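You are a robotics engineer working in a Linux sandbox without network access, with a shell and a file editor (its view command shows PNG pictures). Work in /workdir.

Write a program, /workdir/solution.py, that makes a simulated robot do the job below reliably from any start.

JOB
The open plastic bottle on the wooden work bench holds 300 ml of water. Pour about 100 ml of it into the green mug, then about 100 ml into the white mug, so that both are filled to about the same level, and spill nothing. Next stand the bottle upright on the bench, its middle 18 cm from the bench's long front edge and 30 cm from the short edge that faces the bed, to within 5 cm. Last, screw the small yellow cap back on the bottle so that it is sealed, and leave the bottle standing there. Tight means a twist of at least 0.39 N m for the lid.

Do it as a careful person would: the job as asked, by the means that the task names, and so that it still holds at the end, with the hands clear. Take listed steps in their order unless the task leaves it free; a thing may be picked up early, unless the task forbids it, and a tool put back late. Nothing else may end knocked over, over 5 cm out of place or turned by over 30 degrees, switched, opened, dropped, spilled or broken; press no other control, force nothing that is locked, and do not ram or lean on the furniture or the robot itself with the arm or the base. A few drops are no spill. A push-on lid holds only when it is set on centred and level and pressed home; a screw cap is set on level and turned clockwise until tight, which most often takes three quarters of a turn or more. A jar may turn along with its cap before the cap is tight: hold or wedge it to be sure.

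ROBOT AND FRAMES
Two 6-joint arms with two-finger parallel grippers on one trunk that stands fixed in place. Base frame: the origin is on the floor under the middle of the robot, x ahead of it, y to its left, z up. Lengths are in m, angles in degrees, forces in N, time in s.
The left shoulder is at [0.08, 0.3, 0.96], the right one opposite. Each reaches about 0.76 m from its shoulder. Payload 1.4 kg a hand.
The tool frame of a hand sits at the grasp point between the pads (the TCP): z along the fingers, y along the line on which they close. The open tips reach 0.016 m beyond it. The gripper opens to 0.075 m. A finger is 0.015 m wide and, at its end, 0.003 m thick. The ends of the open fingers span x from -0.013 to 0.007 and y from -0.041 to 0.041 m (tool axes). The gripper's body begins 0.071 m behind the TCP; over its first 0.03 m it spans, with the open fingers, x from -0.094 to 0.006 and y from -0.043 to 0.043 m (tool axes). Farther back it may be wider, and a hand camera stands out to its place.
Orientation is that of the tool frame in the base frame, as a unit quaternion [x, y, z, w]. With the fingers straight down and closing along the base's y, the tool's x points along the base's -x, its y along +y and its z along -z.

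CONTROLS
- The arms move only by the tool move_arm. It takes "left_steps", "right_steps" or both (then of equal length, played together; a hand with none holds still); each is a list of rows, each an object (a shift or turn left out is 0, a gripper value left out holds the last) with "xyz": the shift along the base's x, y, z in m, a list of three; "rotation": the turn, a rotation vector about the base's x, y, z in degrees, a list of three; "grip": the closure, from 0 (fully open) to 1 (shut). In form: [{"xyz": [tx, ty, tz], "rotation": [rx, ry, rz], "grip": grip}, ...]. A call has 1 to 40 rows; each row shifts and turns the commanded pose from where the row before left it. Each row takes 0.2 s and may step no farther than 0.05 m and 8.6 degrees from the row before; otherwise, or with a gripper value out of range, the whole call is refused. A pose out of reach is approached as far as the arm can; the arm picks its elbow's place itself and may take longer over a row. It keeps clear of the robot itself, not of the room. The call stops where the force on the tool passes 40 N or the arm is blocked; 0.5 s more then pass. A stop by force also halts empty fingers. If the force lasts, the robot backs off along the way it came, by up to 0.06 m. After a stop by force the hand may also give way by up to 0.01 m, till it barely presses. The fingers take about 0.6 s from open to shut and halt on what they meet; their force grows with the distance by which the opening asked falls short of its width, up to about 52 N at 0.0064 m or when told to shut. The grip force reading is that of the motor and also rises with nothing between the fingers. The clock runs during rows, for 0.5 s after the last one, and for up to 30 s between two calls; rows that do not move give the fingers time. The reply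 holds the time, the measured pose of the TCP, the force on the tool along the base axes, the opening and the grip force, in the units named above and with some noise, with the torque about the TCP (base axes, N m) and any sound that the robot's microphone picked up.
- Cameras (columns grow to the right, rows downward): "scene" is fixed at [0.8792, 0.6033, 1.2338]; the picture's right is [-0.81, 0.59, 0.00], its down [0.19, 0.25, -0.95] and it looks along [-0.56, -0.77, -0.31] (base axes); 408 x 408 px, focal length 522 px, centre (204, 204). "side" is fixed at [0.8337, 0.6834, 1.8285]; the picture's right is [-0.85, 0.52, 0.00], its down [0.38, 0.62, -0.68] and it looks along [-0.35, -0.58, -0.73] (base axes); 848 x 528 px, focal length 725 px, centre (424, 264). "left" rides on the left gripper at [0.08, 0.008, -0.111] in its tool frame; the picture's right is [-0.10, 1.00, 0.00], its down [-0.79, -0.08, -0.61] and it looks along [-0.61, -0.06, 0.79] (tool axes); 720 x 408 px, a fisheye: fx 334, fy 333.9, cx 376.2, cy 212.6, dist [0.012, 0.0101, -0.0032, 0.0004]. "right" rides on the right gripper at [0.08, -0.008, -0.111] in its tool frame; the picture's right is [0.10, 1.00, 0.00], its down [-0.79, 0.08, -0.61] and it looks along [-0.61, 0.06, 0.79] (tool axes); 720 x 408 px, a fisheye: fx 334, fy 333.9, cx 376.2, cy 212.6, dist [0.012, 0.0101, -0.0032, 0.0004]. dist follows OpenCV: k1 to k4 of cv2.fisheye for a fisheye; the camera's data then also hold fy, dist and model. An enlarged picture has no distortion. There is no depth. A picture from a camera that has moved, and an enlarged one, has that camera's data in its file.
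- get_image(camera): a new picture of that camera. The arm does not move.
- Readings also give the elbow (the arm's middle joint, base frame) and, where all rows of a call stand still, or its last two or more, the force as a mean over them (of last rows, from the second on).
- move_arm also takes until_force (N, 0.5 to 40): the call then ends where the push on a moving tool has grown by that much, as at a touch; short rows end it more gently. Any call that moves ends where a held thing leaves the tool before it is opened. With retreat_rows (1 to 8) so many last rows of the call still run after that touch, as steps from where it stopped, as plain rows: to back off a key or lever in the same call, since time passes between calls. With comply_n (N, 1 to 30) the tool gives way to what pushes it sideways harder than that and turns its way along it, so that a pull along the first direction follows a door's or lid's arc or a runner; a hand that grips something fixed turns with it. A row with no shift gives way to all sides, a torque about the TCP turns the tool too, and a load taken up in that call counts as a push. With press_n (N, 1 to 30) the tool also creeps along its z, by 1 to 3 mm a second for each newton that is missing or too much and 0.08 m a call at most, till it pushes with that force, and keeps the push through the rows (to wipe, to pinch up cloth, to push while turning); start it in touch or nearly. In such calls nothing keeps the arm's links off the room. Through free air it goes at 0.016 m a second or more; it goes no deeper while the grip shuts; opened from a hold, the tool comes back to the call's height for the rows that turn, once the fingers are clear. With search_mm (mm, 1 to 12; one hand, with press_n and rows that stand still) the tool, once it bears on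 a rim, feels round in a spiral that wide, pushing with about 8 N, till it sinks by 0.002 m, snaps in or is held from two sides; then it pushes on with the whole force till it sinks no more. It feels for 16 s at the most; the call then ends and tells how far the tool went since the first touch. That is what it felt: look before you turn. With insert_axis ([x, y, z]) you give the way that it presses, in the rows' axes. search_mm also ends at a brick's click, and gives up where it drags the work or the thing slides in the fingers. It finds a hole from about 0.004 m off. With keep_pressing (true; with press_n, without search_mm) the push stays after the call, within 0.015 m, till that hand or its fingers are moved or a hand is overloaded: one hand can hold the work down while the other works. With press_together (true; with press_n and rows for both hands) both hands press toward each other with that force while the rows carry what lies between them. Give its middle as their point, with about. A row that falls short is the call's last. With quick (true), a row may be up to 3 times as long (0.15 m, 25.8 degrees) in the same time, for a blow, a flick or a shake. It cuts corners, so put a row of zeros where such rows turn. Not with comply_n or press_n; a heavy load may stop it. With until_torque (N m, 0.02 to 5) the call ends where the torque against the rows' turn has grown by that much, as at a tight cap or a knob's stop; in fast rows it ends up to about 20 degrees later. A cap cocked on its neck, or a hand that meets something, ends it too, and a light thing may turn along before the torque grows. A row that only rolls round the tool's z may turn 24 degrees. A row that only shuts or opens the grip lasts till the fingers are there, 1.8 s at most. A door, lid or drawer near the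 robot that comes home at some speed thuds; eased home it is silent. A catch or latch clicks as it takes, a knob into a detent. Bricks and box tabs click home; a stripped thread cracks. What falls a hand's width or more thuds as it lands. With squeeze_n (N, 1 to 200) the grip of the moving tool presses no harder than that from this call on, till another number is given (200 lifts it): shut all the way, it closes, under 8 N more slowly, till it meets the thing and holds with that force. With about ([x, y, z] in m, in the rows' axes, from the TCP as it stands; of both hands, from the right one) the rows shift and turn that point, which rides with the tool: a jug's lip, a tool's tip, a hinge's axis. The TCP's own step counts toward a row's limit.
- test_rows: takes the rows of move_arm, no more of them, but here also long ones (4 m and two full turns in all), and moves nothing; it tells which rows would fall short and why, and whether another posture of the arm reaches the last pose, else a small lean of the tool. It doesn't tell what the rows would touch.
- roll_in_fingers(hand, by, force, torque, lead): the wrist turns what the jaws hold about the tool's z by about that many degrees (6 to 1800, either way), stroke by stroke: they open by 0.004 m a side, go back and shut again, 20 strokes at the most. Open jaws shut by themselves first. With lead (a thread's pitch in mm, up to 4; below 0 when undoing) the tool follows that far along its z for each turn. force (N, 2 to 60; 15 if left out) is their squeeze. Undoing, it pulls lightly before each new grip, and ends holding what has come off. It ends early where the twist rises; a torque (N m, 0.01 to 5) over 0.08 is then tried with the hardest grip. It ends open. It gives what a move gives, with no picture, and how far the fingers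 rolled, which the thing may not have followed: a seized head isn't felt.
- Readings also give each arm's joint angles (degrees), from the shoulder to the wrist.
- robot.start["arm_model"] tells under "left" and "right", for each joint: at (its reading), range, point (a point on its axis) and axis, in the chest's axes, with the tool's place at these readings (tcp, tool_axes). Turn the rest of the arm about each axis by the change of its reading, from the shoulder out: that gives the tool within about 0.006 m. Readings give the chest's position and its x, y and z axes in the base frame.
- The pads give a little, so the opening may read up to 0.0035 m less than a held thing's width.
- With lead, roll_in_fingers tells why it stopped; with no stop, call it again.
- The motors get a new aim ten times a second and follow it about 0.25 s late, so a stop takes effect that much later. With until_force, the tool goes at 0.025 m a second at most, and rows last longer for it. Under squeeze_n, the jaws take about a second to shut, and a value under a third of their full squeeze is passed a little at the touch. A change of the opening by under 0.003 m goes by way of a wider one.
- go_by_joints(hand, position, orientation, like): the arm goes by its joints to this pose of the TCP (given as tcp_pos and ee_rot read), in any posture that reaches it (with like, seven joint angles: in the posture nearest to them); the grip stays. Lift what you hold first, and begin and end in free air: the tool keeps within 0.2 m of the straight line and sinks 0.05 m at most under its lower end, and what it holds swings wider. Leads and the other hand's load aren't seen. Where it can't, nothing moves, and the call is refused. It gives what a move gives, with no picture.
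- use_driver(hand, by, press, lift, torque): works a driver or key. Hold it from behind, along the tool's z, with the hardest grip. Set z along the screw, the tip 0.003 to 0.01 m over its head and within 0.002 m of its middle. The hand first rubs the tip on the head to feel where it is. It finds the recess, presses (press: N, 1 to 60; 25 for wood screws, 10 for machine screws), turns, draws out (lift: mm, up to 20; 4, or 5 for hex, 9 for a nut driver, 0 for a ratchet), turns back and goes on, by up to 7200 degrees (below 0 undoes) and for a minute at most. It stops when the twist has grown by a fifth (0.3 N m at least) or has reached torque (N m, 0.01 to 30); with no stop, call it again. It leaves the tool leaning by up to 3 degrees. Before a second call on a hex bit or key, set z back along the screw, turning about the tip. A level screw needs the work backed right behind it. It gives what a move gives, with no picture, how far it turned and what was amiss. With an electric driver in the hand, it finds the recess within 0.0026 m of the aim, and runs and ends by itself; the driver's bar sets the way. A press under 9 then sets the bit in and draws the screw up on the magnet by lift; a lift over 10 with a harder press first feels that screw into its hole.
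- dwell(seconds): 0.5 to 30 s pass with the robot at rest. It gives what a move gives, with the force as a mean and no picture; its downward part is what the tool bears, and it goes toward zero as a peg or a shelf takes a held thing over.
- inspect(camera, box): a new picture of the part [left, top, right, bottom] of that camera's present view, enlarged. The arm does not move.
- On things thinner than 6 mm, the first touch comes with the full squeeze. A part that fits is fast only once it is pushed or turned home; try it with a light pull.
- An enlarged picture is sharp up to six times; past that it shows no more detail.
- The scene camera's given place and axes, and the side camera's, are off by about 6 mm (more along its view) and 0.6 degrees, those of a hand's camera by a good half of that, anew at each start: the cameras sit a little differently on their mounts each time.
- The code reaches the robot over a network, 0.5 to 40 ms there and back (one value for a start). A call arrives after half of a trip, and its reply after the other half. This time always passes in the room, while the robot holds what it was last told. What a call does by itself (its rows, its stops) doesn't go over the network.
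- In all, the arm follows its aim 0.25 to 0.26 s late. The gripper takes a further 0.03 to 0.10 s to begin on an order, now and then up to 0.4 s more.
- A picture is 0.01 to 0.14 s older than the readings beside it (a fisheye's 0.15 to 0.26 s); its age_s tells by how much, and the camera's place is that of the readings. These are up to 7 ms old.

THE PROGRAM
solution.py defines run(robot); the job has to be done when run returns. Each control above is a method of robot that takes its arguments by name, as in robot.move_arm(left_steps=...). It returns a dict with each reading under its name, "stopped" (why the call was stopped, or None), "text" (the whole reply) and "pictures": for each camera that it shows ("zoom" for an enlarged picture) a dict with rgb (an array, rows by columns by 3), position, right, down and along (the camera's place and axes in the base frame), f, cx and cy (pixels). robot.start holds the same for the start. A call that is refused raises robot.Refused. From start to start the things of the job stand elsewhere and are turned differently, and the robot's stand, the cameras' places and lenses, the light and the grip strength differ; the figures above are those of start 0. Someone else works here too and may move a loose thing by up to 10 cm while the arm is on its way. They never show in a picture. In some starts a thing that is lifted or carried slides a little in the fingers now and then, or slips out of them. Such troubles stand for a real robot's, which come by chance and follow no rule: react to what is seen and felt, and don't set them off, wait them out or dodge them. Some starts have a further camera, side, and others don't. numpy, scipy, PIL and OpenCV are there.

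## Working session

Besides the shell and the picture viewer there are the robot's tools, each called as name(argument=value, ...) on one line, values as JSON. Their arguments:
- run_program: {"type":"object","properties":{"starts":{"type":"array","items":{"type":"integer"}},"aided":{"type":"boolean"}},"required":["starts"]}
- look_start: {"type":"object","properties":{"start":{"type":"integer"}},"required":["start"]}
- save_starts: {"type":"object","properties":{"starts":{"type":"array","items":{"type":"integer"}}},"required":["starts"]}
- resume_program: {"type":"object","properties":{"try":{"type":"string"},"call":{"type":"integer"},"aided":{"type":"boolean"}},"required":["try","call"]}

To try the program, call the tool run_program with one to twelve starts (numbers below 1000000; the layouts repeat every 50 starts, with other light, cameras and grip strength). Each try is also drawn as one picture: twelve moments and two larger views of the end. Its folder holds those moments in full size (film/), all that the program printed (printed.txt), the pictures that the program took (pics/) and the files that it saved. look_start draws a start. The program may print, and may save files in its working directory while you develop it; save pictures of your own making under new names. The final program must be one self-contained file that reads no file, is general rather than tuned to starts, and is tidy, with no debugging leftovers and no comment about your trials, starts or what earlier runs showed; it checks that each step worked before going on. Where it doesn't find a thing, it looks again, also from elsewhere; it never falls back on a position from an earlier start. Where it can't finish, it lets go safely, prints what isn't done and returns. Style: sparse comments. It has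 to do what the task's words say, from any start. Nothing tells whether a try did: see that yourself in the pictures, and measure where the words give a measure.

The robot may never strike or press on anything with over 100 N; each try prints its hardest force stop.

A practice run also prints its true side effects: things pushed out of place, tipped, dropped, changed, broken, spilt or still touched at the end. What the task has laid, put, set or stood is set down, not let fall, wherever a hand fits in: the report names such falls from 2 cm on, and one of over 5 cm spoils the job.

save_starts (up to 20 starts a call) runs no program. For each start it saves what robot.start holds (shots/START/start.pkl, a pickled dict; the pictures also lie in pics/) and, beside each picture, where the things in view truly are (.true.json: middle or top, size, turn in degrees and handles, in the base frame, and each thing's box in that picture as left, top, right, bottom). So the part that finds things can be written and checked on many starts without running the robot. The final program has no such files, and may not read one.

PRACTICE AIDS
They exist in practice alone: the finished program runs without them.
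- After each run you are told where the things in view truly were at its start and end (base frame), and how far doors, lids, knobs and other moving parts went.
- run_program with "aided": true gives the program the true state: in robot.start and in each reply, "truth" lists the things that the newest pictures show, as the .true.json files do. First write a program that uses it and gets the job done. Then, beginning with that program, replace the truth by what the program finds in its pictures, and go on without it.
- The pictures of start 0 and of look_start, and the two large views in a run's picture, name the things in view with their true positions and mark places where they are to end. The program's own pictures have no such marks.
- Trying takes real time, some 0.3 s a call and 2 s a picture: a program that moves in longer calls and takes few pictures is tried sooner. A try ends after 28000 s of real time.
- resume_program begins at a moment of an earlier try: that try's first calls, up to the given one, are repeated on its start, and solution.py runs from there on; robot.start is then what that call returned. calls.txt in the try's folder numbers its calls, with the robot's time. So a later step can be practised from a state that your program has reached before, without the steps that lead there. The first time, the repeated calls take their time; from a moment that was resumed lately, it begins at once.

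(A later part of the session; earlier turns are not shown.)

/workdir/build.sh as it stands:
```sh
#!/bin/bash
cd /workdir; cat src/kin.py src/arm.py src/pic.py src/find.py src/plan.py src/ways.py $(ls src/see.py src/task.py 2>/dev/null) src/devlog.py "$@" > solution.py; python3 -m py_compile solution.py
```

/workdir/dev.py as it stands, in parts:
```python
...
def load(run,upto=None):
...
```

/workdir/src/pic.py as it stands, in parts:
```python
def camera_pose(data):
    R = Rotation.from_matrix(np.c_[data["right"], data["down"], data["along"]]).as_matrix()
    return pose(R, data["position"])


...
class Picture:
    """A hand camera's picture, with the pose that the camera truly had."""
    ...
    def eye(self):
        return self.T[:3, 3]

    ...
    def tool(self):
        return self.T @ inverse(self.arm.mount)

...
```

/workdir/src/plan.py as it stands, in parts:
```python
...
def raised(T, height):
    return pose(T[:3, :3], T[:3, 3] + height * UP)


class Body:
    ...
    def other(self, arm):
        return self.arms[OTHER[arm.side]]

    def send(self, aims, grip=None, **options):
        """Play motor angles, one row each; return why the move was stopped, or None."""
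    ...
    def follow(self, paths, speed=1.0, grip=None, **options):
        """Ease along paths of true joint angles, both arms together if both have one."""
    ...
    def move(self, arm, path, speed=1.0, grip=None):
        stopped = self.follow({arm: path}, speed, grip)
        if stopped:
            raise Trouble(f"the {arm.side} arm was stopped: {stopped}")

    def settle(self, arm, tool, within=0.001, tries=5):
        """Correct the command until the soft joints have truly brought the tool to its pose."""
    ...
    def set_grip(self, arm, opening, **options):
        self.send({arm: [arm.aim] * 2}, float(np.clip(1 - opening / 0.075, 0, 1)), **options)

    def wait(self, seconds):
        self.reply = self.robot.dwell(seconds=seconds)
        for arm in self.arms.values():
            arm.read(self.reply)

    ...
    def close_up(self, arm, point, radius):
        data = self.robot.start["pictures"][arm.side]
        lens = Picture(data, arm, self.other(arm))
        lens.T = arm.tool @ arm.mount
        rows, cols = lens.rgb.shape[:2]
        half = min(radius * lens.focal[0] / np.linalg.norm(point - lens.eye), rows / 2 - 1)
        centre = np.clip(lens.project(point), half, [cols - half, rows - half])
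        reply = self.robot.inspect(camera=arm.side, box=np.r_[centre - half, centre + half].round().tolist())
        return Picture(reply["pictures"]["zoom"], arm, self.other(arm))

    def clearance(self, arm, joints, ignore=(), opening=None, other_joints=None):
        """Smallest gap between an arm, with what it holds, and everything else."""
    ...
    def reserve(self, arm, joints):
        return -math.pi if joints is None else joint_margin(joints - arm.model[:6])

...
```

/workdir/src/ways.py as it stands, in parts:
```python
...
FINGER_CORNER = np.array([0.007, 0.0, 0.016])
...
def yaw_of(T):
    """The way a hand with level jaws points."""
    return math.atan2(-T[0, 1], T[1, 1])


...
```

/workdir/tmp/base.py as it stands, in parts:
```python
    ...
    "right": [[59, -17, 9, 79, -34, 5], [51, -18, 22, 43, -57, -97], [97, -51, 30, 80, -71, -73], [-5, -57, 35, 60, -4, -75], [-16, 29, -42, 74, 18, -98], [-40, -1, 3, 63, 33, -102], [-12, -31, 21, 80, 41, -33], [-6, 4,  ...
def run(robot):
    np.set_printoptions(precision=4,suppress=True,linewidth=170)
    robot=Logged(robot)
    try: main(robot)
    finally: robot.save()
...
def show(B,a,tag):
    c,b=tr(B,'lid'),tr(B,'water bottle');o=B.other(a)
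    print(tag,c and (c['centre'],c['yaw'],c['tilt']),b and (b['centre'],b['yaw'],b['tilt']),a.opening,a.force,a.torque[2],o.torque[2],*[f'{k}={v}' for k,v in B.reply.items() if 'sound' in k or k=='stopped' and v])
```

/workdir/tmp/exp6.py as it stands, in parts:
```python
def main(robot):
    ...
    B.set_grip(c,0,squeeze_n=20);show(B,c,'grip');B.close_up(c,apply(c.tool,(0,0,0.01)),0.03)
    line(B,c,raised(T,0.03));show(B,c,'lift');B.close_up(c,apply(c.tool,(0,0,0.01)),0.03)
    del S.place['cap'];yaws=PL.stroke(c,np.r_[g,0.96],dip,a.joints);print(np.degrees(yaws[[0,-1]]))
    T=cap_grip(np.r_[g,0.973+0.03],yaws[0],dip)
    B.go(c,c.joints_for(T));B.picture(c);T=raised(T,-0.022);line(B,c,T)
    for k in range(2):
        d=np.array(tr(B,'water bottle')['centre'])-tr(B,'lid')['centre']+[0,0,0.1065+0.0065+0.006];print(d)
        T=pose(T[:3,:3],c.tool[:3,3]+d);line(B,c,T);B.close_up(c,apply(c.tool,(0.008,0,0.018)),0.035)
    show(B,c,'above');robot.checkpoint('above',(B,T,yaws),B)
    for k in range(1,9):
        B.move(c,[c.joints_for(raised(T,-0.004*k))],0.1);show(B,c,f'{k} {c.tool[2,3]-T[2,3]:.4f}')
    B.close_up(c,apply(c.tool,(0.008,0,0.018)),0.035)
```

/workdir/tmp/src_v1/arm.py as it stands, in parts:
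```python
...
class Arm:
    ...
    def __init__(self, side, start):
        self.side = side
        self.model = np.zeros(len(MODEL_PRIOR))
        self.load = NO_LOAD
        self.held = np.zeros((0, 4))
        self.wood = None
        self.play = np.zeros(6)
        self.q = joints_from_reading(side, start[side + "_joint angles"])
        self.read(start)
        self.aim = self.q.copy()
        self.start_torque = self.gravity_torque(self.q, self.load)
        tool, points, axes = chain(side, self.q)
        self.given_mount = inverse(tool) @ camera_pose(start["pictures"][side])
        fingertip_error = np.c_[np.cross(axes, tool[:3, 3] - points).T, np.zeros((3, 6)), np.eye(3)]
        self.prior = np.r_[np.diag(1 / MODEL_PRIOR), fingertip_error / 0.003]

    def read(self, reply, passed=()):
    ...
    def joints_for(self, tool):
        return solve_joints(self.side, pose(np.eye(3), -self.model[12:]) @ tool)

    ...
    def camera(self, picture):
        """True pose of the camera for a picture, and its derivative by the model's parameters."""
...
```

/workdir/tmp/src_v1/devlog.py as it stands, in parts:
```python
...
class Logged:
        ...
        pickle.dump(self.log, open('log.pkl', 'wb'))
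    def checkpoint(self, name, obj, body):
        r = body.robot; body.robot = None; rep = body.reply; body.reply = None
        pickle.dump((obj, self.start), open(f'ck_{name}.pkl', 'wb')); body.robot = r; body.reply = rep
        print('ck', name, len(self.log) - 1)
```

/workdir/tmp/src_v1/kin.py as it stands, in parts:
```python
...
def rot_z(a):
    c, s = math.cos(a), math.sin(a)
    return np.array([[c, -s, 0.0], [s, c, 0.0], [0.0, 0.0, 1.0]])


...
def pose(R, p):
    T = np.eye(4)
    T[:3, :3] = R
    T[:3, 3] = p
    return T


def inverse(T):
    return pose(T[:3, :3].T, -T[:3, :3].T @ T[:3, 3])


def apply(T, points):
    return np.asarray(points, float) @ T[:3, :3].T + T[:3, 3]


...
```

View /workdir/runs/013_start0/film.png

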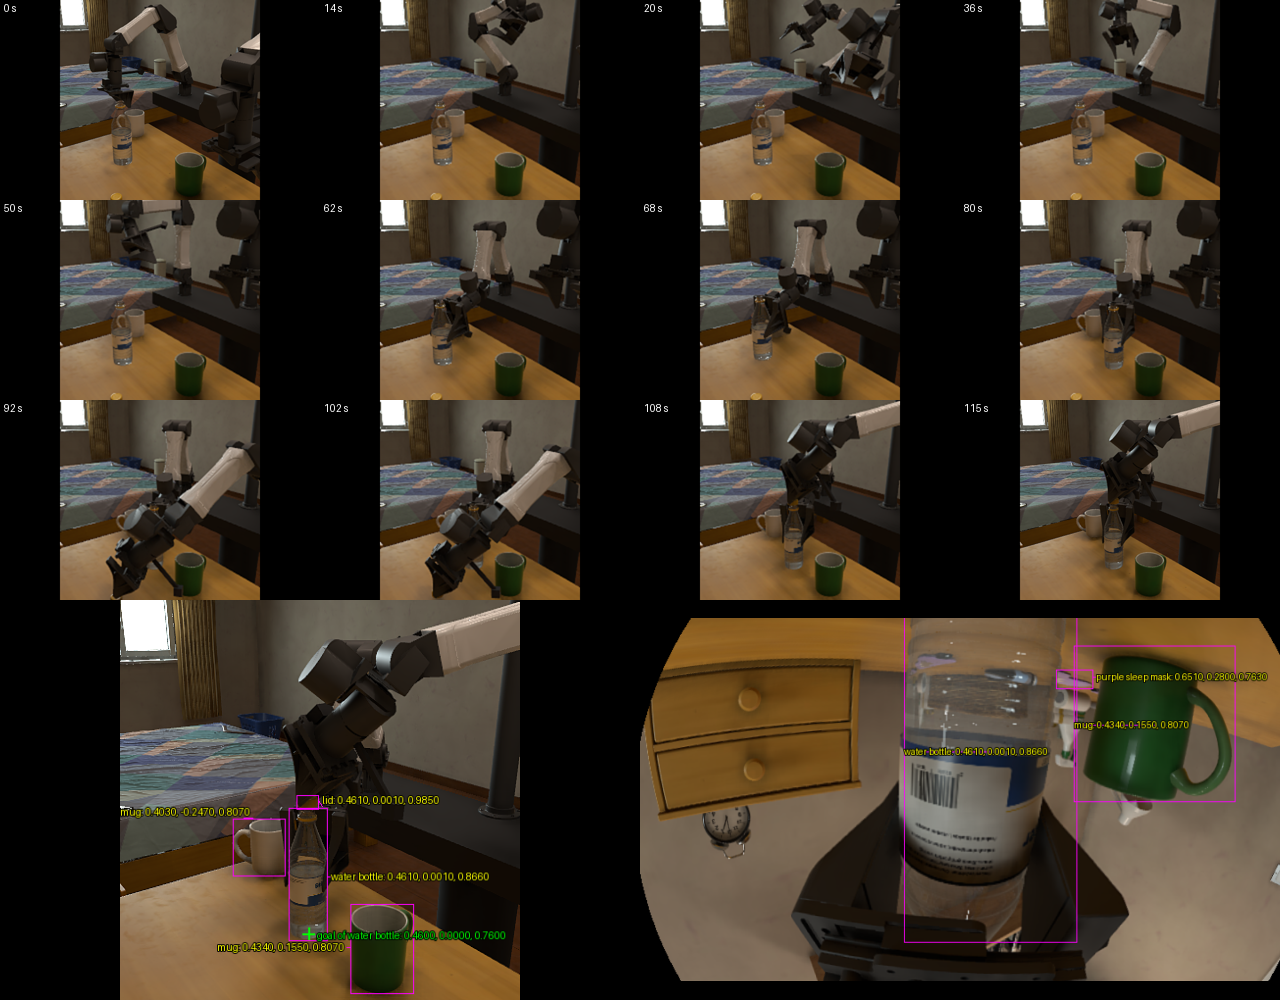

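```bash
cd /workdir; ls runs/013_start0/pics | grep png | tail -12; cat mont.py; tail -5 runs/013_start0/calls.txt
```

```text
032_left.png
033_right.png
063_left.png
064_zoom.png
069_zoom.png
078_left.png
079_zoom.png
081_zoom.png
085_zoom.png
087_left.png
099_zoom.png
101_zoom.png
import cv2,numpy as np,sys
def mont(ims,cols,out,w=None,labels=None):
    L=[]
    for k,im in enumerate(ims):
        if isinstance(im,str): im=cv2.imread(im)
        if w: im=cv2.resize(im,(w,int(im.shape[0]*w/im.shape[1])),interpolation=cv2.INTER_AREA if w<im.shape[1] else cv2.INTER_CUBIC)
        im=im.copy()
        if labels is not None: cv2.putText(im,str(labels[k]),(4,16),0,0.5,(0,255,255),1)
        L.append(im)
    H=max(i.shape[0] for i in L);W=max(i.shape[1] for i in L)
    rows=(len(L)+cols-1)//cols
    M=np.zeros((rows*H,cols*W,3),np.uint8)
    for k,i in enumerate(L): M[k//cols*H:k//cols*H+i.shape[0],k%cols*W:k%cols*W+i.shape[1]]=i
    cv2.imwrite(out,M)
if __name__=='__main__':
    out,cols,w=sys.argv[1],int(sys.argv[2]),int(sys.argv[3])
    fs=sys.argv[4:]
    mont(fs,cols,out,w or None,[f.split('/')[-1][:-4] for f in fs])
79 113.6 s move_arm
80 114.3 s move_arm
81 114.3 s inspect
82 115.1 s move_arm
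83 115.2 s inspect
```

```bash
cd /workdir; P=runs/013_start0/pics; python3 mont.py tmp/m.png 4 360 $P/064_zoom.png $P/069_zoom.png $P/079_zoom.png $P/081_zoom.png $P/085_zoom.png $P/087_left.png $P/099_zoom.png $P/101_zoom.png
```

```text
(no output)
```

View /workdir/tmp/m.png

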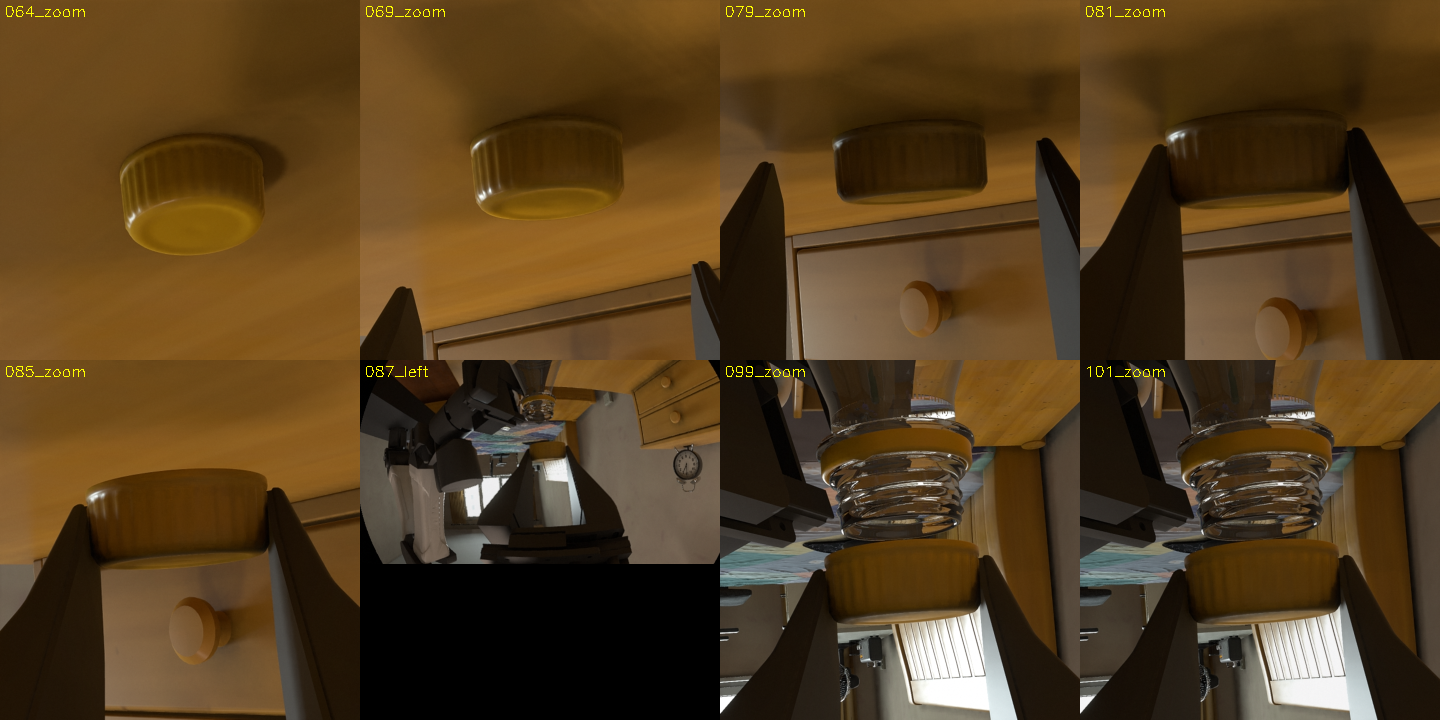

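```bash
cd /workdir; python3 - <<'E'
s=open('tmp/exp6.py').read()
a=s.index("    show(B,c,'above')")
s=s[:a]+"""    show(B,c,'above')
    for k in range(1,8):
        B.move(c,[c.joints_for(raised(T,-0.004*k))],0.1);show(B,c,f'{k} {c.tool[2,3]-T[2,3]:.4f}')
    B.close_up(c,apply(c.tool,(0.008,0,0.018)),0.035)
    ax=apply(T,FINGER_CORNER)-rot_z(yaw_of(T))@[0.001,0,0]
    turn=lambda T,d:pose(rot_z(math.radians(d)),ax)@pose(np.eye(3),-ax)@T
    z0=T[2,3]
    for n in range(22):
        T=raised(T,c.tool[2,3]-T[2,3]) if n==0 else T
        B.set_grip(c,0,squeeze_n=200)
        B.follow({c:[c.joints_for(turn(raised(T,-0.008),-d)) for d in range(0,41,5)]},0.5);show(B,c,f's{n} {c.tool[2,3]-z0:.4f} {math.degrees(yaw_of(c.tool)-yaw_of(T)):.1f}')
        here=c.tool
        B.move(c,[c.joints_for(here)],0.3)
        B.set_grip(c,0.048);show(B,c,'   open')
        B.move(c,[c.joints_for(turn(T,-d)) for d in range(40,-1,-5)],0.8);B.settle(c,T)
        if n%4==0: B.close_up(c,apply(c.tool,(0.008,0,0.018)),0.035)
"""
open('tmp/exp7.py','w').write(s)
s=open('tmp/base.py').read()
s=s.replace("    print(tag,c and","    say(tag,c and").replace("def run(robot):","def say(*a): print(*a,file=open('say.txt','a'))\ndef run(robot):")
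open('tmp/base.py','w').write(s)
E
./build.sh tmp/base.py tmp/exp7.py
```

```text
(no output)
```

run_program(starts=[0], aided=true)

```text
start 0: the program crashed; ended at 133 s after 98 calls; force stops 0; side effects: water bottle is still touched; water bottle/cap is still touched; picture: runs/014_start0/film.png
truly, at the start (base frame, m): water bottle middle [0.532, -0.08, 0.866], turned -166.0 degrees; mug middle [0.434, 0.155, 0.807], turned -171.0 degrees; mug middle [0.403, -0.247, 0.807], turned -35.0 degrees; front of the bench top [0.41, 0.45, 0.76], turned -90.0 degrees; purple sleep mask middle [0.651, 0.28, 0.763], its own corners [[0.619, 0.355, 0.763], [0.591, 0.224, 0.763], [0.678, 0.208, 0.763], [0.705, 0.335, 0.763]], 91% lying open; lid middle [0.64, 0.08, 0.766], turned -90.0 degrees; purple sleep mask middle [0.646, 0.55, 0.763], its own corners [[0.59, 0.61, 0.763], [0.609, 0.478, 0.763], [0.696, 0.491, 0.763], [0.678, 0.62, 0.763]], 91% lying open; blue sleep mask middle [0.798, 0.217, 0.768], its own corners [[0.847, 0.219, 0.763], [0.847, 0.219, 0.768], [0.762, 0.24, 0.768], [0.762, 0.241, 0.763]], 46% lying open
truly, at the end (base frame, m): water bottle middle [0.468, -0.001, 0.867], turned -146.0 degrees; mug middle [0.434, 0.155, 0.807], turned -171.0 degrees; mug middle [0.403, -0.247, 0.807], turned -35.0 degrees; lid middle [0.639, 0.078, 0.797], turned -90.0 degrees; purple sleep mask middle [0.651, 0.28, 0.763], its own corners [[0.619, 0.355, 0.763], [0.591, 0.224, 0.763], [0.678, 0.208, 0.763], [0.705, 0.335, 0.763]], 91% lying open; blue sleep mask middle [0.798, 0.217, 0.768], its own corners [[0.847, 0.219, 0.763], [0.847, 0.219, 0.768], [0.762, 0.24, 0.768], [0.762, 0.241, 0.763]], 46% lying open; lower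 mask drawer middle [0.926, -0.105, 0.801], slid to 0.0 (shut 0.0, open 0.17); upper mask drawer middle [0.926, -0.105, 0.898], slid to 0.0 (shut 0.0, open 0.17); small chest of drawers middle [0.945, -0.105, 0.863], turned -90.0 degrees
truly, parts that move: right bench drawer slides from 0 (shut) to 390 (open) mm: 0 at the start, 0 to 0 on the way, 0 at the end; upper mask drawer slides from 0 (shut) to 170 (open) mm: 0 at the start, 0 to 0 on the way, 0 at the end; lower mask drawer slides from 0 (shut) to 170 (open) mm: 0 at the start, 0 to 0 on the way, 0 at the end
[0.4527 0.1582] [ 0.3898 -0.2375] [ 0.5336 -0.0797] [0.6395 0.0809]
Traceback (most recent call last):
  File "solution.py", line 1142, in run
    try: main(robot)
         ~~~~^^^^^^^
  File "solution.py", line 1185, in main
    del S.place['cap'];yaws=PL.stroke(c,np.r_[g,0.96],dip,a.joints);print(np.degrees(yaws[[0,-1]]))
                                                                                     ~~~~^^^^^^^^
IndexError: index 0 is out of bounds for axis 0 with size 0
```

```bash
cd /workdir; cat runs/014_start0/say.txt; cat > tmp/lg.py <<'E'
import sys,pickle,numpy as np
np.set_printoptions(precision=3,suppress=True,linewidth=200)
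L=pickle.load(open(sys.argv[1]+'/log.pkl','rb'));a,b=int(sys.argv[2]),int(sys.argv[3]);side=sys.argv[4]
for k,(n,kw,o) in enumerate(L):
    if a<=k<=b and n in('move_arm','dwell'):
        t={x['name']:x for x in o.get('truth',[])}
        f=lambda n:(t[n]['centre'],t[n]['tilt'],t[n]['yaw']) if n in t else ''
        rows=kw.get(side+'_steps')
        nt=o.get('notes',{})
        print(k,o.get('time'),len(rows) if rows else '-',rows[-1].get('grip','') if rows else '',np.array(nt['tool'][side][:3,3]) if nt else '',o[side+'_grip_width'],o[side+'_ft_force'],*f('water bottle' if len(sys.argv)<6 else sys.argv[5]),o['stopped'] or '')
E
python3 tmp/lg.py runs/014_start0 28 75 right
```

```text
grip ([0.639, 0.079, 0.767], -90.0, 0) ([0.468, -0.001, 0.867], -146.0, 1) 0.0307 [ 0.8 -0.9  1.2] -0.01 -0.01
lift ([0.639, 0.078, 0.797], -90.0, 0) ([0.468, -0.001, 0.867], -146.0, 1) 0.0307 [ 4.8 -0.9 -1.5] -0.04 0.02
28 50.3 -  [ 0.329 -0.191  1.09 ] 0.075 [-3.4, -0.5, -1.1] [0.532, -0.08, 0.866] 0 -166.0 
29 57.5 32  [ 0.471 -0.097  0.877] 0.075 [0.2, -0.6, 2.8] [0.532, -0.08, 0.866] 0 -166.0 
30 59.8 9  [ 0.499 -0.087  0.852] 0.075 [-5.1, -1.9, 4.3] [0.532, -0.08, 0.866] 0 -166.0 
31 60.5 1  [ 0.504 -0.087  0.853] 0.075 [-2.3, 0.4, 3.2] [0.532, -0.08, 0.866] 0 -166.0 
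32 61.3 1  [ 0.504 -0.088  0.853] 0.075 [-1.5, -1.6, 0.9] [0.532, -0.08, 0.866] 0 -166.0 
33 62.0 1  [ 0.504 -0.088  0.853] 0.075 [-0.2, -0.6, 0.8] [0.532, -0.08, 0.866] 0 -166.0 
34 62.8 1  [ 0.504 -0.088  0.853] 0.075 [-1.0, -0.5, 1.3] [0.532, -0.08, 0.866] 0 -166.0 
35 63.5 1  [ 0.504 -0.088  0.853] 0.075 [-0.7, 0.4, 1.5] [0.532, -0.08, 0.866] 0 -166.0 
36 65.7 8  [ 0.54  -0.075  0.856] 0.075 [-3.4, -1.1, 1.7] [0.532, -0.08, 0.866] 0 -166.0 
37 66.4 1  [ 0.541 -0.078  0.851] 0.075 [-3.4, -0.5, 1.8] [0.532, -0.08, 0.866] 0 -166.0 
38 67.2 1  [ 0.543 -0.078  0.853] 0.075 [-3.4, -2.0, 1.5] [0.532, -0.08, 0.866] 0 -166.0 
39 67.9 1  [ 0.543 -0.078  0.853] 0.075 [-0.5, 0.3, 1.1] [0.532, -0.08, 0.866] 0 -166.0 
40 68.6 1  [ 0.544 -0.08   0.852] 0.075 [0.5, -0.6, 1.2] [0.532, -0.08, 0.866] 0 -166.0 
41 69.4 1  [ 0.543 -0.079  0.852] 0.075 [-0.5, 0.4, 1.8] [0.532, -0.08, 0.866] 0 -166.0 
42 71.1 2 1.0 [ 0.543 -0.078  0.853] 0.0597 [0.4, -0.6, 0.9] [0.532, -0.081, 0.867] 0 -166.0 
43 73.7 10  [ 0.542 -0.079  0.871] 0.0597 [1.7, 0.8, -4.7] [0.531, -0.081, 0.885] 1 -166.0 
44 75.0 1  [ 0.545 -0.078  0.886] 0.06 [0.9, -0.7, -0.6] [0.533, -0.081, 0.867] 2 -168.0 
45 75.7 1  [ 0.544 -0.077  0.885] 0.06 [-3.7, -1.4, 0.4] [0.533, -0.081, 0.867] 2 -168.0 
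46 76.5 1  [ 0.545 -0.077  0.885] 0.06 [1.8, 0.1, 0.5] [0.534, -0.081, 0.867] 3 -168.0 
47 77.2 1  [ 0.545 -0.077  0.885] 0.06 [-1.2, -0.7, 1.3] [0.534, -0.081, 0.867] 3 -168.0 
48 78.0 1  [ 0.545 -0.077  0.885] 0.06 [1.7, 0.3, 1.9] [0.534, -0.081, 0.867] 3 -168.0 
49 80.5 9  [0.477 0.004 0.887] 0.06 [2.7, 0.0, -0.7] [0.468, -0.004, 0.867] 3 -147.0 
50 82.5 7  [0.482 0.008 0.887] 0.06 [0.3, -0.9, 1.6] [0.472, 0.0, 0.868] 3 -146.0 
51 83.2 1  [0.482 0.009 0.885] 0.06 [-0.3, -2.0, 5.2] [0.472, 0.0, 0.868] 3 -146.0 
52 84.0 1  [0.481 0.01  0.884] 0.06 [-1.2, -3.6, 6.9] [0.472, 0.002, 0.868] 4 -146.0 
53 84.7 1  [0.482 0.012 0.885] 0.06 [-1.8, -2.5, 6.3] [0.473, 0.002, 0.868] 4 -146.0 
54 85.5 1  [0.481 0.012 0.884] 0.06 [0.0, -1.3, 7.7] [0.473, 0.002, 0.868] 4 -146.0 
55 86.2 1  [0.48  0.011 0.884] 0.06 [-1.4, -3.0, 5.4] [0.473, 0.001, 0.868] 4 -145.0 
56 94.0 36  [0.482 0.012 0.886] 0.0597 [0.0, -2.1, 0.5] [0.473, 0.002, 0.868] 4 -145.0 
57 94.7 1  [0.482 0.012 0.885] 0.0597 [-2.1, -3.3, 2.5] [0.474, 0.003, 0.868] 4 -145.0 
58 95.5 1  [0.483 0.011 0.884] 0.0597 [-1.6, -3.5, 7.8] [0.474, 0.003, 0.868] 4 -146.0 
59 96.2 1  [0.484 0.012 0.884] 0.0597 [-1.0, -2.4, 8.0] [0.475, 0.004, 0.868] 5 -145.0 
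60 97.0 1  [0.484 0.012 0.884] 0.0597 [1.1, -2.0, 9.0] [0.475, 0.004, 0.868] 5 -145.0 
61 97.7 1  [0.484 0.012 0.884] 0.0597 [1.4, -2.0, 8.0] [0.475, 0.003, 0.868] 4 -145.0 
62 100.8 13  [0.484 0.011 0.886] 0.0597 [-1.4, 0.0, 2.9] [0.474, 0.003, 0.868] 4 -146.0 
63 102.0 2 0.0 [0.478 0.007 0.867] 0.0747 [0.8, 0.2, 2.1] [0.471, -0.004, 0.866] 0 -146.0 
64 103.7 2 1.0 [0.477 0.005 0.865] 0.0583 [0.0, -0.4, 3.0] [0.468, -0.001, 0.867] 1 -146.0 
65 107.7 -  [0.477 0.005 0.865] 0.0583 [-0.5, -1.5, 3.0] [0.468, -0.001, 0.867] 1 -146.0 
66 108.8 -  [0.477 0.005 0.865] 0.0583 [0.5, -1.2, 2.6] [0.468, -0.001, 0.867] 1 -146.0 
69 111.5 -  [0.477 0.005 0.865] 0.0583 [-0.5, -1.0, 2.4] [0.468, -0.001, 0.867] 1 -146.0 
70 112.2 -  [0.477 0.005 0.865] 0.0583 [-0.2, -0.8, 2.3] [0.468, -0.001, 0.867] 1 -146.0 
71 113.0 -  [0.477 0.005 0.865] 0.0583 [-0.1, -1.9, 1.7] [0.468, -0.001, 0.867] 1 -146.0 
72 113.7 -  [0.477 0.005 0.865] 0.0583 [0.1, -0.4, 2.4] [0.468, -0.001, 0.867] 1 -146.0 
73 114.5 -  [0.477 0.005 0.865] 0.0583 [-1.7, -0.9, 1.2] [0.468, -0.001, 0.867] 1 -146.0 
74 115.2 -  [0.477 0.005 0.865] 0.0583 [-0.5, -0.9, 1.5] [0.468, -0.001, 0.867] 1 -146.0 
```

```bash
cd /workdir; python3 - <<'E'
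import pickle
L=pickle.load(open('runs/014_start0/log.pkl','rb'))
for k in (42,43,44,45):
    o=L[k][2];print(k,L[k][1] if k==44 else '',{a:b for a,b in o.items() if a.startswith('right') and 'angles' not in a and 'elbow' not in a})
print(L[44][2]['text'][:1500]); print(L[44][2].keys())
E
cat runs/014_start0/printed.txt | head -3
```

```text
42  {'right_tcp_pos': [0.5479, -0.078, 0.8432], 'right_ee_rot': [-0.088, 0.806, 0.076, 0.581], 'right_ft_force': [0.4, -0.6, 0.9], 'right_mean force': [0.07, -0.37, 1.52], 'right_wrist_torque': [-0.06, 0.02, 0.05], 'right_grip_width': 0.0597, 'right_grasp_force': 23.7, "right joints allow a turn about the tool's z of": [110.0, -120.0]}
43  {'right_tcp_pos': [0.5474, -0.0787, 0.863], 'right_ee_rot': [-0.086, 0.806, 0.077, 0.58], 'right_ft_force': [1.7, 0.8, -4.7], 'right_wrist_torque': [0.03, -0.1, 0.01], 'right_grip_width': 0.0597, 'right_grasp_force': 23.7, "right joints allow a turn about the tool's z of": [110.0, -120.0]}
44 {'right_steps': [{'xyz': [-0.00019077985669568864, 0.0011556853267641332, 0.005526511290182223], 'rotation': [-0.019299855670227094, -0.24133079399159285, 0.11136710689653542]}]} {'right_tcp_pos': [0.5507, -0.0769, 0.8778], 'right_ee_rot': [-0.083, 0.796, 0.08, 0.594], 'right_ft_force': [0.9, -0.7, -0.6], 'right_wrist_torque': [0.03, -0.12, 0.01], 'right_grip_width': 0.06, 'right_grasp_force': 23.1, "right joints allow a turn about the tool's z of": [110.0, -120.0]}
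45  {'right_tcp_pos': [0.5505, -0.0771, 0.8769], 'right_ee_rot': [-0.084, 0.797, 0.081, 0.593], 'right_ft_force': [-3.7, -1.4, 0.4], 'right_wrist_torque': [0.03, -0.06, -0.05], 'right_grip_width': 0.06, 'right_grasp_force': 23.7, "right joints allow a turn about the tool's z of": [110.0, -120.0]}
time: 75.0
left_tcp_pos: [0.3966, 0.2945, 1.0361]
left_ee_rot: [0.003, 0.996, -0.013, 0.093]
left_ft_force: [-2.5, 0.0, -2.6]
left_wrist_torque: [-0.03, -0.02, 0.01]
left_grip_width: 0.075
left_grasp_force: 0.0
left_joint angles: [0.2, 15.8, 0.0, 72.8, 80.8, 88.5, 0.0]
left_elbow: [0.1517, 0.3, 1.2139]
right_tcp_pos: [0.5507, -0.0769, 0.8778]
right_ee_rot: [-0.083, 0.796, 0.08, 0.594]
right_ft_force: [0.9, -0.7, -0.6]
right_wrist_torque: [0.03, -0.12, 0.01]
right_grip_width: 0.06
right_grasp_force: 23.1
right_joint angles: [28.3, 32.7, 0.0, 121.3, -47.1, 104.1, 6.0]
right_elbow: [0.203, -0.223, 1.1818]
right joints allow a turn about the tool's z of: [110.0, -120.0]
chest position: [0.0001, -0.0, 0.9602]
chest axes: [[1.0, 0.0, 0.0], [0.0, 1.0, 0.0], [0.0, 0.0, 1.0]]
dict_keys(['stopped', 'text', 'time', 'left_tcp_pos', 'left_ee_rot', 'left_ft_force', 'left_wrist_torque', 'left_grip_width', 'left_grasp_force', 'left_joint angles', 'left_elbow', 'right_tcp_pos', 'right_ee_rot', 'right_ft_force', 'right_wrist_torque', 'right_grip_width', 'right_grasp_force', 'right_joint angles', 'right_elbow', "right joints allow a turn about the tool's z of", 'chest position', 'chest axes', 'truth', 'pictures', 'notes'])
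[0.4527 0.1582] [ 0.3898 -0.2375] [ 0.5336 -0.0797] [0.6395 0.0809]
Traceback (most recent call last):
```

```bash
cd /workdir; python3 - <<'E'
s=open('src/devlog.py').read()
a=s.index("    def checkpoint")
s=s[:a]+'''    def checkpoint(self, name, obj):
        import io, zlib
        _module()
        class P(pickle.Pickler):
            def persistent_id(_, o):
                if o is self: return 'robot'
                if isinstance(o, np.ndarray) and o.size > 200000 and o.dtype == np.uint8: return o.shape
        f = io.BytesIO(); P(f).dump(obj)
        open(f'ck_{name}_{len(self.log) - 1}.pkl', 'wb').write(zlib.compress(f.getvalue()))
def _module():
    import sys, types
    m = types.ModuleType('<run_path>'); m.__dict__.update(globals()); sys.modules['<run_path>'] = m
def restore(data, robot):
    import io, zlib
    _module()
    class U(pickle.Unpickler):
        def persistent_load(_, k): return robot if k == 'robot' else np.zeros(k, np.uint8)
    return U(io.BytesIO(zlib.decompress(data))).load()
def say(*a):
    with np.printoptions(precision=4, suppress=True, linewidth=200), open('say.txt', 'a') as f:
        print(*[round(float(x), 4) if isinstance(x, (float, np.floating)) else x for x in a], file=f)
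'''
open('src/devlog.py','w').write(s)
s=open('tmp/base.py').read()
s=s.replace("def say(*a): print(*a,file=open('say.txt','a'))\n","")
open('tmp/base.py','w').write(s)
s=open('src/arm.py').read()
s=s.replace("        self.given_mount = inverse(tool) @ camera_pose(start[\"pictures\"][side])\n","        self.lens = start[\"pictures\"][side]\n        self.given_mount = inverse(tool) @ camera_pose(self.lens)\n")
open('src/arm.py','w').write(s)
s=open('src/plan.py').read()
s=s.replace("""        data = self.robot.start["pictures"][arm.side]
        lens = Picture(data, arm, self.other(arm))""","""        lens = Picture(arm.lens, arm, self.other(arm))""")
open('src/plan.py','w').write(s)
s=open('tmp/exp7.py').read()
s=s.replace("    show(B,c,'above')\n","    show(B,c,'above');robot.checkpoint('above',(B,T))\n")
open('tmp/exp7.py','w').write(s)
E
cat > ck.sh <<'E'
#!/bin/bash
# ck.sh file -> tmp/ck.py with CK bytes
python3 -c "
import sys,base64
open('/workdir/tmp/ck.py','w').write('\nimport base64\nCK=base64.b64decode(%r)\n'%base64.b64encode(open(sys.argv[1],'rb').read()))" $1; ls -la $1
E
chmod +x ck.sh
./build.sh tmp/base.py tmp/exp7.py
```

```text
(no output)
```

run_program(starts=[0], aided=true)

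```text
start 0: the program crashed; ended at 145 s after 113 calls; force stops 0; side effects: water bottle is still touched; water bottle/cap is still touched; picture: runs/015_start0/film.png
truly, at the start (base frame, m): water bottle middle [0.532, -0.08, 0.866], turned -166.0 degrees; mug middle [0.434, 0.155, 0.807], turned -171.0 degrees; mug middle [0.403, -0.247, 0.807], turned -35.0 degrees; front of the bench top [0.41, 0.45, 0.76], turned -90.0 degrees; purple sleep mask middle [0.651, 0.28, 0.763], its own corners [[0.619, 0.355, 0.763], [0.591, 0.224, 0.763], [0.678, 0.208, 0.763], [0.705, 0.335, 0.763]], 91% lying open; lid middle [0.64, 0.08, 0.766], turned -90.0 degrees; purple sleep mask middle [0.646, 0.55, 0.763], its own corners [[0.59, 0.61, 0.763], [0.609, 0.478, 0.763], [0.696, 0.491, 0.763], [0.678, 0.62, 0.763]], 91% lying open; blue sleep mask middle [0.798, 0.217, 0.768], its own corners [[0.847, 0.219, 0.763], [0.847, 0.219, 0.768], [0.762, 0.24, 0.768], [0.762, 0.241, 0.763]], 46% lying open
truly, at the end (base frame, m): water bottle middle [0.463, -0.001, 0.867], turned -145.0 degrees; mug middle [0.434, 0.155, 0.807], turned -171.0 degrees; mug middle [0.403, -0.247, 0.807], turned -35.0 degrees; front of the bench top [0.41, 0.45, 0.76], turned -90.0 degrees; lid middle [0.468, -0.004, 0.98], turned -177.0 degrees; purple sleep mask middle [0.651, 0.28, 0.763], its own corners [[0.619, 0.355, 0.763], [0.591, 0.224, 0.763], [0.678, 0.208, 0.763], [0.705, 0.335, 0.763]], 91% lying open; blue sleep mask middle [0.798, 0.217, 0.768], its own corners [[0.847, 0.219, 0.763], [0.847, 0.219, 0.768], [0.762, 0.24, 0.768], [0.762, 0.241, 0.763]], 46% lying open
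truly, parts that move: right bench drawer slides from 0 (shut) to 390 (open) mm: 0 at the start, 0 to 0 on the way, 0 at the end; upper mask drawer slides from 0 (shut) to 170 (open) mm: 0 at the start, 0 to 0 on the way, 0 at the end; lower mask drawer slides from 0 (shut) to 170 (open) mm: 0 at the start, 0 to 0 on the way, 0 at the end
[0.4527 0.1583] [ 0.3896 -0.2377] [ 0.5334 -0.08  ] [0.6394 0.0809]
[-76.6615 -86.6615]
[0.    0.003 0.   ]
[0.003 0.    0.001]
Traceback (most recent call last):
  File "solution.py", line 1158, in run
    try: main(robot)
         ~~~~^^^^^^^
  File "solution.py", line 1217, in main
    B.follow({c:[c.joints_for(turn(raised(T,-0.008),-d)) for d in range(0,41,5)]},0.5);show(B,c,f's{n} {c.tool[2,3]-z0:.4f} {math.degrees(yaw_of(c.tool)-yaw_of(T)):.1f}')
    ~~~~~~~~^^^^^^^^^^^^^^^^^^^^^^^^^^^^^^^^^^^^^^^^^^^^^^^^^^^^^^^^^^^^^^^^^^^^^^^^^^
  File "solution.py", line 819, in follow
    angles = np.array([arm.aim] + [arm.motor_angles(q) for q in path])
                                   ~~~~~~~~~~~~~~~~^^^
  File "solution.py", line 193, in motor_angles
    q = joints - self.model[:6]
        ~~~~~~~^~~~~~~~~~~~~~~~
TypeError: unsupported operand type(s) for -: 'NoneType' and 'float'
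```

```bash
cd /workdir; cat runs/015_start0/say.txt; ls runs/015_start0; python3 tmp/lg.py runs/015_start0 36 66 right | cut -c1-120;python3 tmp/lg.py runs/015_start0 88 106 left lid| cut -c1-120
```

```text
grip ([0.64, 0.079, 0.767], -90.0, 0) ([0.462, 0.001, 0.867], -144.0, 0) 0.0307 [-2.2  1.2  1.1] -0.01 0.08
lift ([0.641, 0.079, 0.798], -90.0, 0) ([0.462, 0.001, 0.867], -144.0, 0) 0.0307 [-6.2  3.9 -0.8] -0.02 0.05
above ([0.462, 0.002, 0.984], -176.0, 0) ([0.462, 0.001, 0.866], -144.0, 0) 0.0305 [0.3 0.  1.9] 0.02 0.04
1 -0.0017 ([0.462, 0.002, 0.983], -176.0, 0) ([0.462, 0.001, 0.866], -144.0, 0) 0.0305 [-2.3  0.6 -0.2] -0.05 0.04
2 -0.0024 ([0.463, 0.001, 0.984], -176.0, 1) ([0.462, 0.001, 0.866], -144.0, 0) 0.0305 [ 1.1 -1.2  1.7] -0.02 0.05
3 -0.0061 ([0.463, 0.001, 0.98], -176.0, 1) ([0.462, 0.001, 0.866], -144.0, 0) 0.0305 [1.2 0.2 1.9] -0.05 0.04
4 -0.0067 ([0.465, 0.0, 0.98], -176.0, 1) ([0.462, 0.001, 0.866], -144.0, 0) 0.0305 [ 2.9 -0.6  3.9] 0.03 0.05
5 -0.0070 ([0.466, -0.001, 0.98], -176.0, 2) ([0.462, 0.001, 0.867], -144.0, 0) 0.0305 [ 4.4 -0.9  5.6] 0.04 0.02
6 -0.0069 ([0.467, -0.002, 0.98], -177.0, 2) ([0.462, 0.0, 0.867], -144.0, 1) 0.0305 [ 4.8 -0.4  5.9] -0.01 0.0
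7 -0.0077 ([0.468, -0.004, 0.98], -177.0, 2) ([0.463, -0.001, 0.867], -145.0, 1) 0.0305 [ 4.8 -1.2  6.8] -0.04 -0.03
calls.txt
ck_above_104.pkl
film
film.png
log.pkl
pics
printed.txt
say.txt
solution.py
36 65.4 8  [ 0.539 -0.075  0.856] 0.075 [-6.0, -2.5, 1.4] [0.532, -0.08, 0.866] 0 -166.0 
37 66.2 1  [ 0.541 -0.078  0.852] 0.075 [-3.3, -0.5, 2.2] [0.532, -0.08, 0.866] 0 -166.0 
38 66.9 1  [ 0.542 -0.078  0.851] 0.075 [-4.7, -2.9, 3.4] [0.532, -0.08, 0.866] 0 -166.0 
39 67.7 1  [ 0.542 -0.078  0.851] 0.075 [-1.0, 0.5, 0.9] [0.532, -0.08, 0.866] 0 -166.0 
40 68.4 1  [ 0.542 -0.078  0.851] 0.075 [-2.3, -0.9, 2.4] [0.532, -0.08, 0.866] 0 -166.0 
41 69.1 1  [ 0.543 -0.078  0.852] 0.075 [-1.6, 0.2, 1.5] [0.532, -0.08, 0.866] 0 -166.0 
42 70.9 2 1.0 [ 0.543 -0.078  0.852] 0.0597 [-1.8, -1.3, 2.4] [0.532, -0.081, 0.867] 0 -166.0 
43 73.4 10  [ 0.541 -0.079  0.87 ] 0.0597 [1.9, 1.6, -2.2] [0.531, -0.082, 0.885] 1 -166.0 
44 74.2 1  [ 0.541 -0.079  0.875] 0.0597 [1.2, 0.1, -6.1] [0.531, -0.082, 0.889] 0 -166.0 
45 76.5 8  [0.472 0.003 0.872] 0.0597 [3.1, 0.9, -6.0] [0.464, -0.003, 0.886] 1 -144.0 
46 78.1 5  [0.473 0.005 0.864] 0.0597 [-0.4, -0.5, -0.1] [0.465, -0.001, 0.878] 1 -144.0 
47 78.8 1  [0.471 0.005 0.86 ] 0.0597 [0.8, 0.0, -0.7] [0.463, -0.001, 0.875] 0 -144.0 
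48 79.6 1  [0.469 0.006 0.857] 0.0597 [-0.2, 0.4, -3.8] [0.461, 0.0, 0.871] 0 -144.0 
49 80.3 1  [0.469 0.006 0.857] 0.0597 [0.0, 0.4, -2.6] [0.461, 0.0, 0.871] 0 -144.0 
50 81.1 1  [0.469 0.006 0.857] 0.0597 [0.7, 0.9, -5.1] [0.461, 0.0, 0.871] 0 -144.0 
51 81.8 1  [0.469 0.006 0.857] 0.0597 [1.3, 1.9, -4.1] [0.461, 0.0, 0.87] 0 -144.0 
52 83.2 4  [0.47  0.007 0.856] 0.0597 [-0.2, 0.8, 1.4] [0.461, 0.0, 0.87] 0 -144.0 
53 83.9 1  [0.47  0.007 0.853] 0.0597 [-0.7, 0.9, -0.4] [0.462, 0.0, 0.867] 0 -144.0 
54 84.7 1  [0.47  0.007 0.852] 0.0597 [-0.5, -0.7, -1.2] [0.462, 0.0, 0.867] 0 -144.0 
55 87.4 11  [0.47  0.007 0.853] 0.0597 [0.6, -1.0, 1.1] [0.462, 0.0, 0.867] 0 -144.0 
56 88.5 2 0.0 [0.47  0.007 0.852] 0.0747 [1.1, -0.3, -0.9] [0.462, 0.001, 0.866] 0 -144.0 
57 89.7 2 1.0 [0.47  0.007 0.852] 0.0583 [-0.4, -0.4, 0.5] [0.462, 0.001, 0.866] 0 -144.0 
58 94.1 -  [0.47  0.007 0.852] 0.0583 [-0.4, -1.3, 0.2] [0.462, 0.001, 0.866] 0 -144.0 
59 95.3 -  [0.47  0.007 0.852] 0.0583 [-0.8, -0.6, -0.4] [0.462, 0.001, 0.866] 0 -144.0 
62 97.7 -  [0.47  0.007 0.852] 0.0583 [-0.3, -0.9, -0.5] [0.462, 0.001, 0.866] 0 -144.0 
63 98.5 -  [0.47  0.007 0.852] 0.0583 [-1.3, -0.2, 0.3] [0.462, 0.001, 0.866] 0 -144.0 
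64 99.2 -  [0.47  0.007 0.852] 0.0583 [0.3, -0.3, 0.0] [0.462, 0.001, 0.866] 0 -144.0 
65 100.0 -  [0.47  0.007 0.852] 0.0583 [-0.1, -0.4, 0.4] [0.462, 0.001, 0.866] 0 -144.0 
66 100.7 -  [0.47  0.007 0.852] 0.0583 [0.2, -1.5, 0.3] [0.462, 0.001, 0.866] 0 -144.0 
88 121.1 5  [0.463 0.009 0.994] 0.0305 [-0.2, -0.4, -1.8] [0.462, -0.002, 0.981] 1 -176.0 
89 121.9 1  [0.462 0.008 0.998] 0.0305 [6.4, -2.6, 2.1] [0.462, -0.002, 0.985] 0 -176.0 
90 122.6 1  [0.461 0.007 0.998] 0.0305 [3.8, -0.8, -0.1] [0.462, -0.002, 0.985] 0 -176.0 
91 123.5 2  [0.461 0.008 0.998] 0.0305 [-2.2, 0.0, -1.5] [0.461, -0.002, 0.985] 1 -176.0 
92 124.3 1  [0.462 0.01  0.997] 0.0305 [4.7, -2.5, 1.2] [0.463, 0.0, 0.984] 0 -176.0 
93 125.0 1  [0.462 0.011 0.997] 0.0305 [4.3, -2.8, 1.3] [0.463, 0.001, 0.984] 0 -176.0 
94 125.8 1  [0.462 0.011 0.998] 0.0305 [7.9, -2.0, 2.5] [0.463, 0.001, 0.985] 0 -176.0 
95 126.5 1  [0.459 0.011 0.997] 0.0305 [-2.2, -0.6, -1.7] [0.46, 0.001, 0.984] 0 -176.0 
96 127.3 1  [0.459 0.011 0.997] 0.0305 [-5.7, 1.8, -4.2] [0.459, 0.001, 0.984] 0 -176.0 
98 128.1 1  [0.46  0.011 1.   ] 0.0305 [-5.5, 1.6, -1.9] [0.46, 0.001, 0.988] 0 -176.0 
99 128.8 1  [0.461 0.011 1.   ] 0.0305 [-3.9, 1.6, -1.1] [0.461, 0.001, 0.987] 0 -176.0 
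100 129.6 1  [0.462 0.01  1.001] 0.0305 [-2.1, 0.5, 0.0] [0.463, 0.0, 0.988] 1 -176.0 
101 130.3 1  [0.464 0.011 1.   ] 0.0305 [0.8, -0.5, 1.3] [0.464, 0.001, 0.988] 1 -176.0 
102 131.0 1  [0.463 0.011 0.999] 0.0305 [3.8, -1.9, 2.0] [0.463, 0.001, 0.986] 1 -176.0 
103 131.8 1  [0.462 0.011 0.997] 0.0305 [0.3, 0.0, 1.9] [0.462, 0.002, 0.984] 0 -176.0 
105 139.5 2  [0.462 0.012 0.997] 0.0305 [-2.3, 0.6, -0.2] [0.462, 0.002, 0.983] 0 -176.0 
106 140.2 1  [0.463 0.011 0.996] 0.0305 [1.1, -1.2, 1.7] [0.463, 0.001, 0.984] 1 -176.0 
```

```bash
cd /workdir; ./ck.sh runs/015_start0/ck_above_104.pkl; cat > tmp/exp8.py <<'E'
def main(robot):
    B,T=restore(CK,robot);c=B.arms['left'];a=B.arms['right']
    ax=apply(T,FINGER_CORNER)-rot_z(yaw_of(T))@[0.001,0,0]
    turn=lambda T,d:pose(rot_z(math.radians(d)),ax)@pose(np.eye(3),-ax)@T
    z0=T[2,3]
    B.send({c:[c.aim]*10},press_n=4,search_mm=4,insert_axis=[0,0,-1]);show(B,c,f'search {B.reply["time"]}');say(B.reply['text'].split('chest axes')[1],np.degrees(c.aim-c.q))
    B.close_up(c,apply(c.tool,(0.008,0,0.018)),0.035)
    B.wait(1);show(B,c,'wait');c.aim=c.q.copy()
    T=c.tool;ax=apply(T,FINGER_CORNER)-rot_z(yaw_of(T))@[0.001,0,0]
    say([(d,round(B.reserve(c,c.joints_for(turn(T,d))),2),round(B.clearance(c,c.joints_for(turn(T,d)),['bottle'],0.05),3)) for d in range(-10,150,10) if c.joints_for(turn(T,d)) is not None])
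    if z0-T[2,3]<0.009: return
    for n in range(22):
        B.set_grip(c,0.048);show(B,c,'   open')
        B.move(c,[c.joints_for(turn(T,d)) for d in range(0,31,5)],0.8);B.settle(c,turn(T,30))
        if n%4==0: B.close_up(c,apply(c.tool,(0.008,0,0.018)),0.035)
        B.set_grip(c,0,squeeze_n=200)
        B.follow({c:[c.joints_for(turn(raised(T,-0.004),d)) for d in range(30,-11,-5)]},0.5);show(B,c,f's{n} {c.tool[2,3]-z0:.4f} {math.degrees(yaw_of(c.tool)-yaw_of(T)):.1f}')
        B.move(c,[c.joints],0.3)
E
./build.sh tmp/base.py tmp/ck.py tmp/exp8.py
```

```text
-rw-r--r-- 1 agent agent 69698871 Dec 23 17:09 runs/015_start0/ck_above_104.pkl
```

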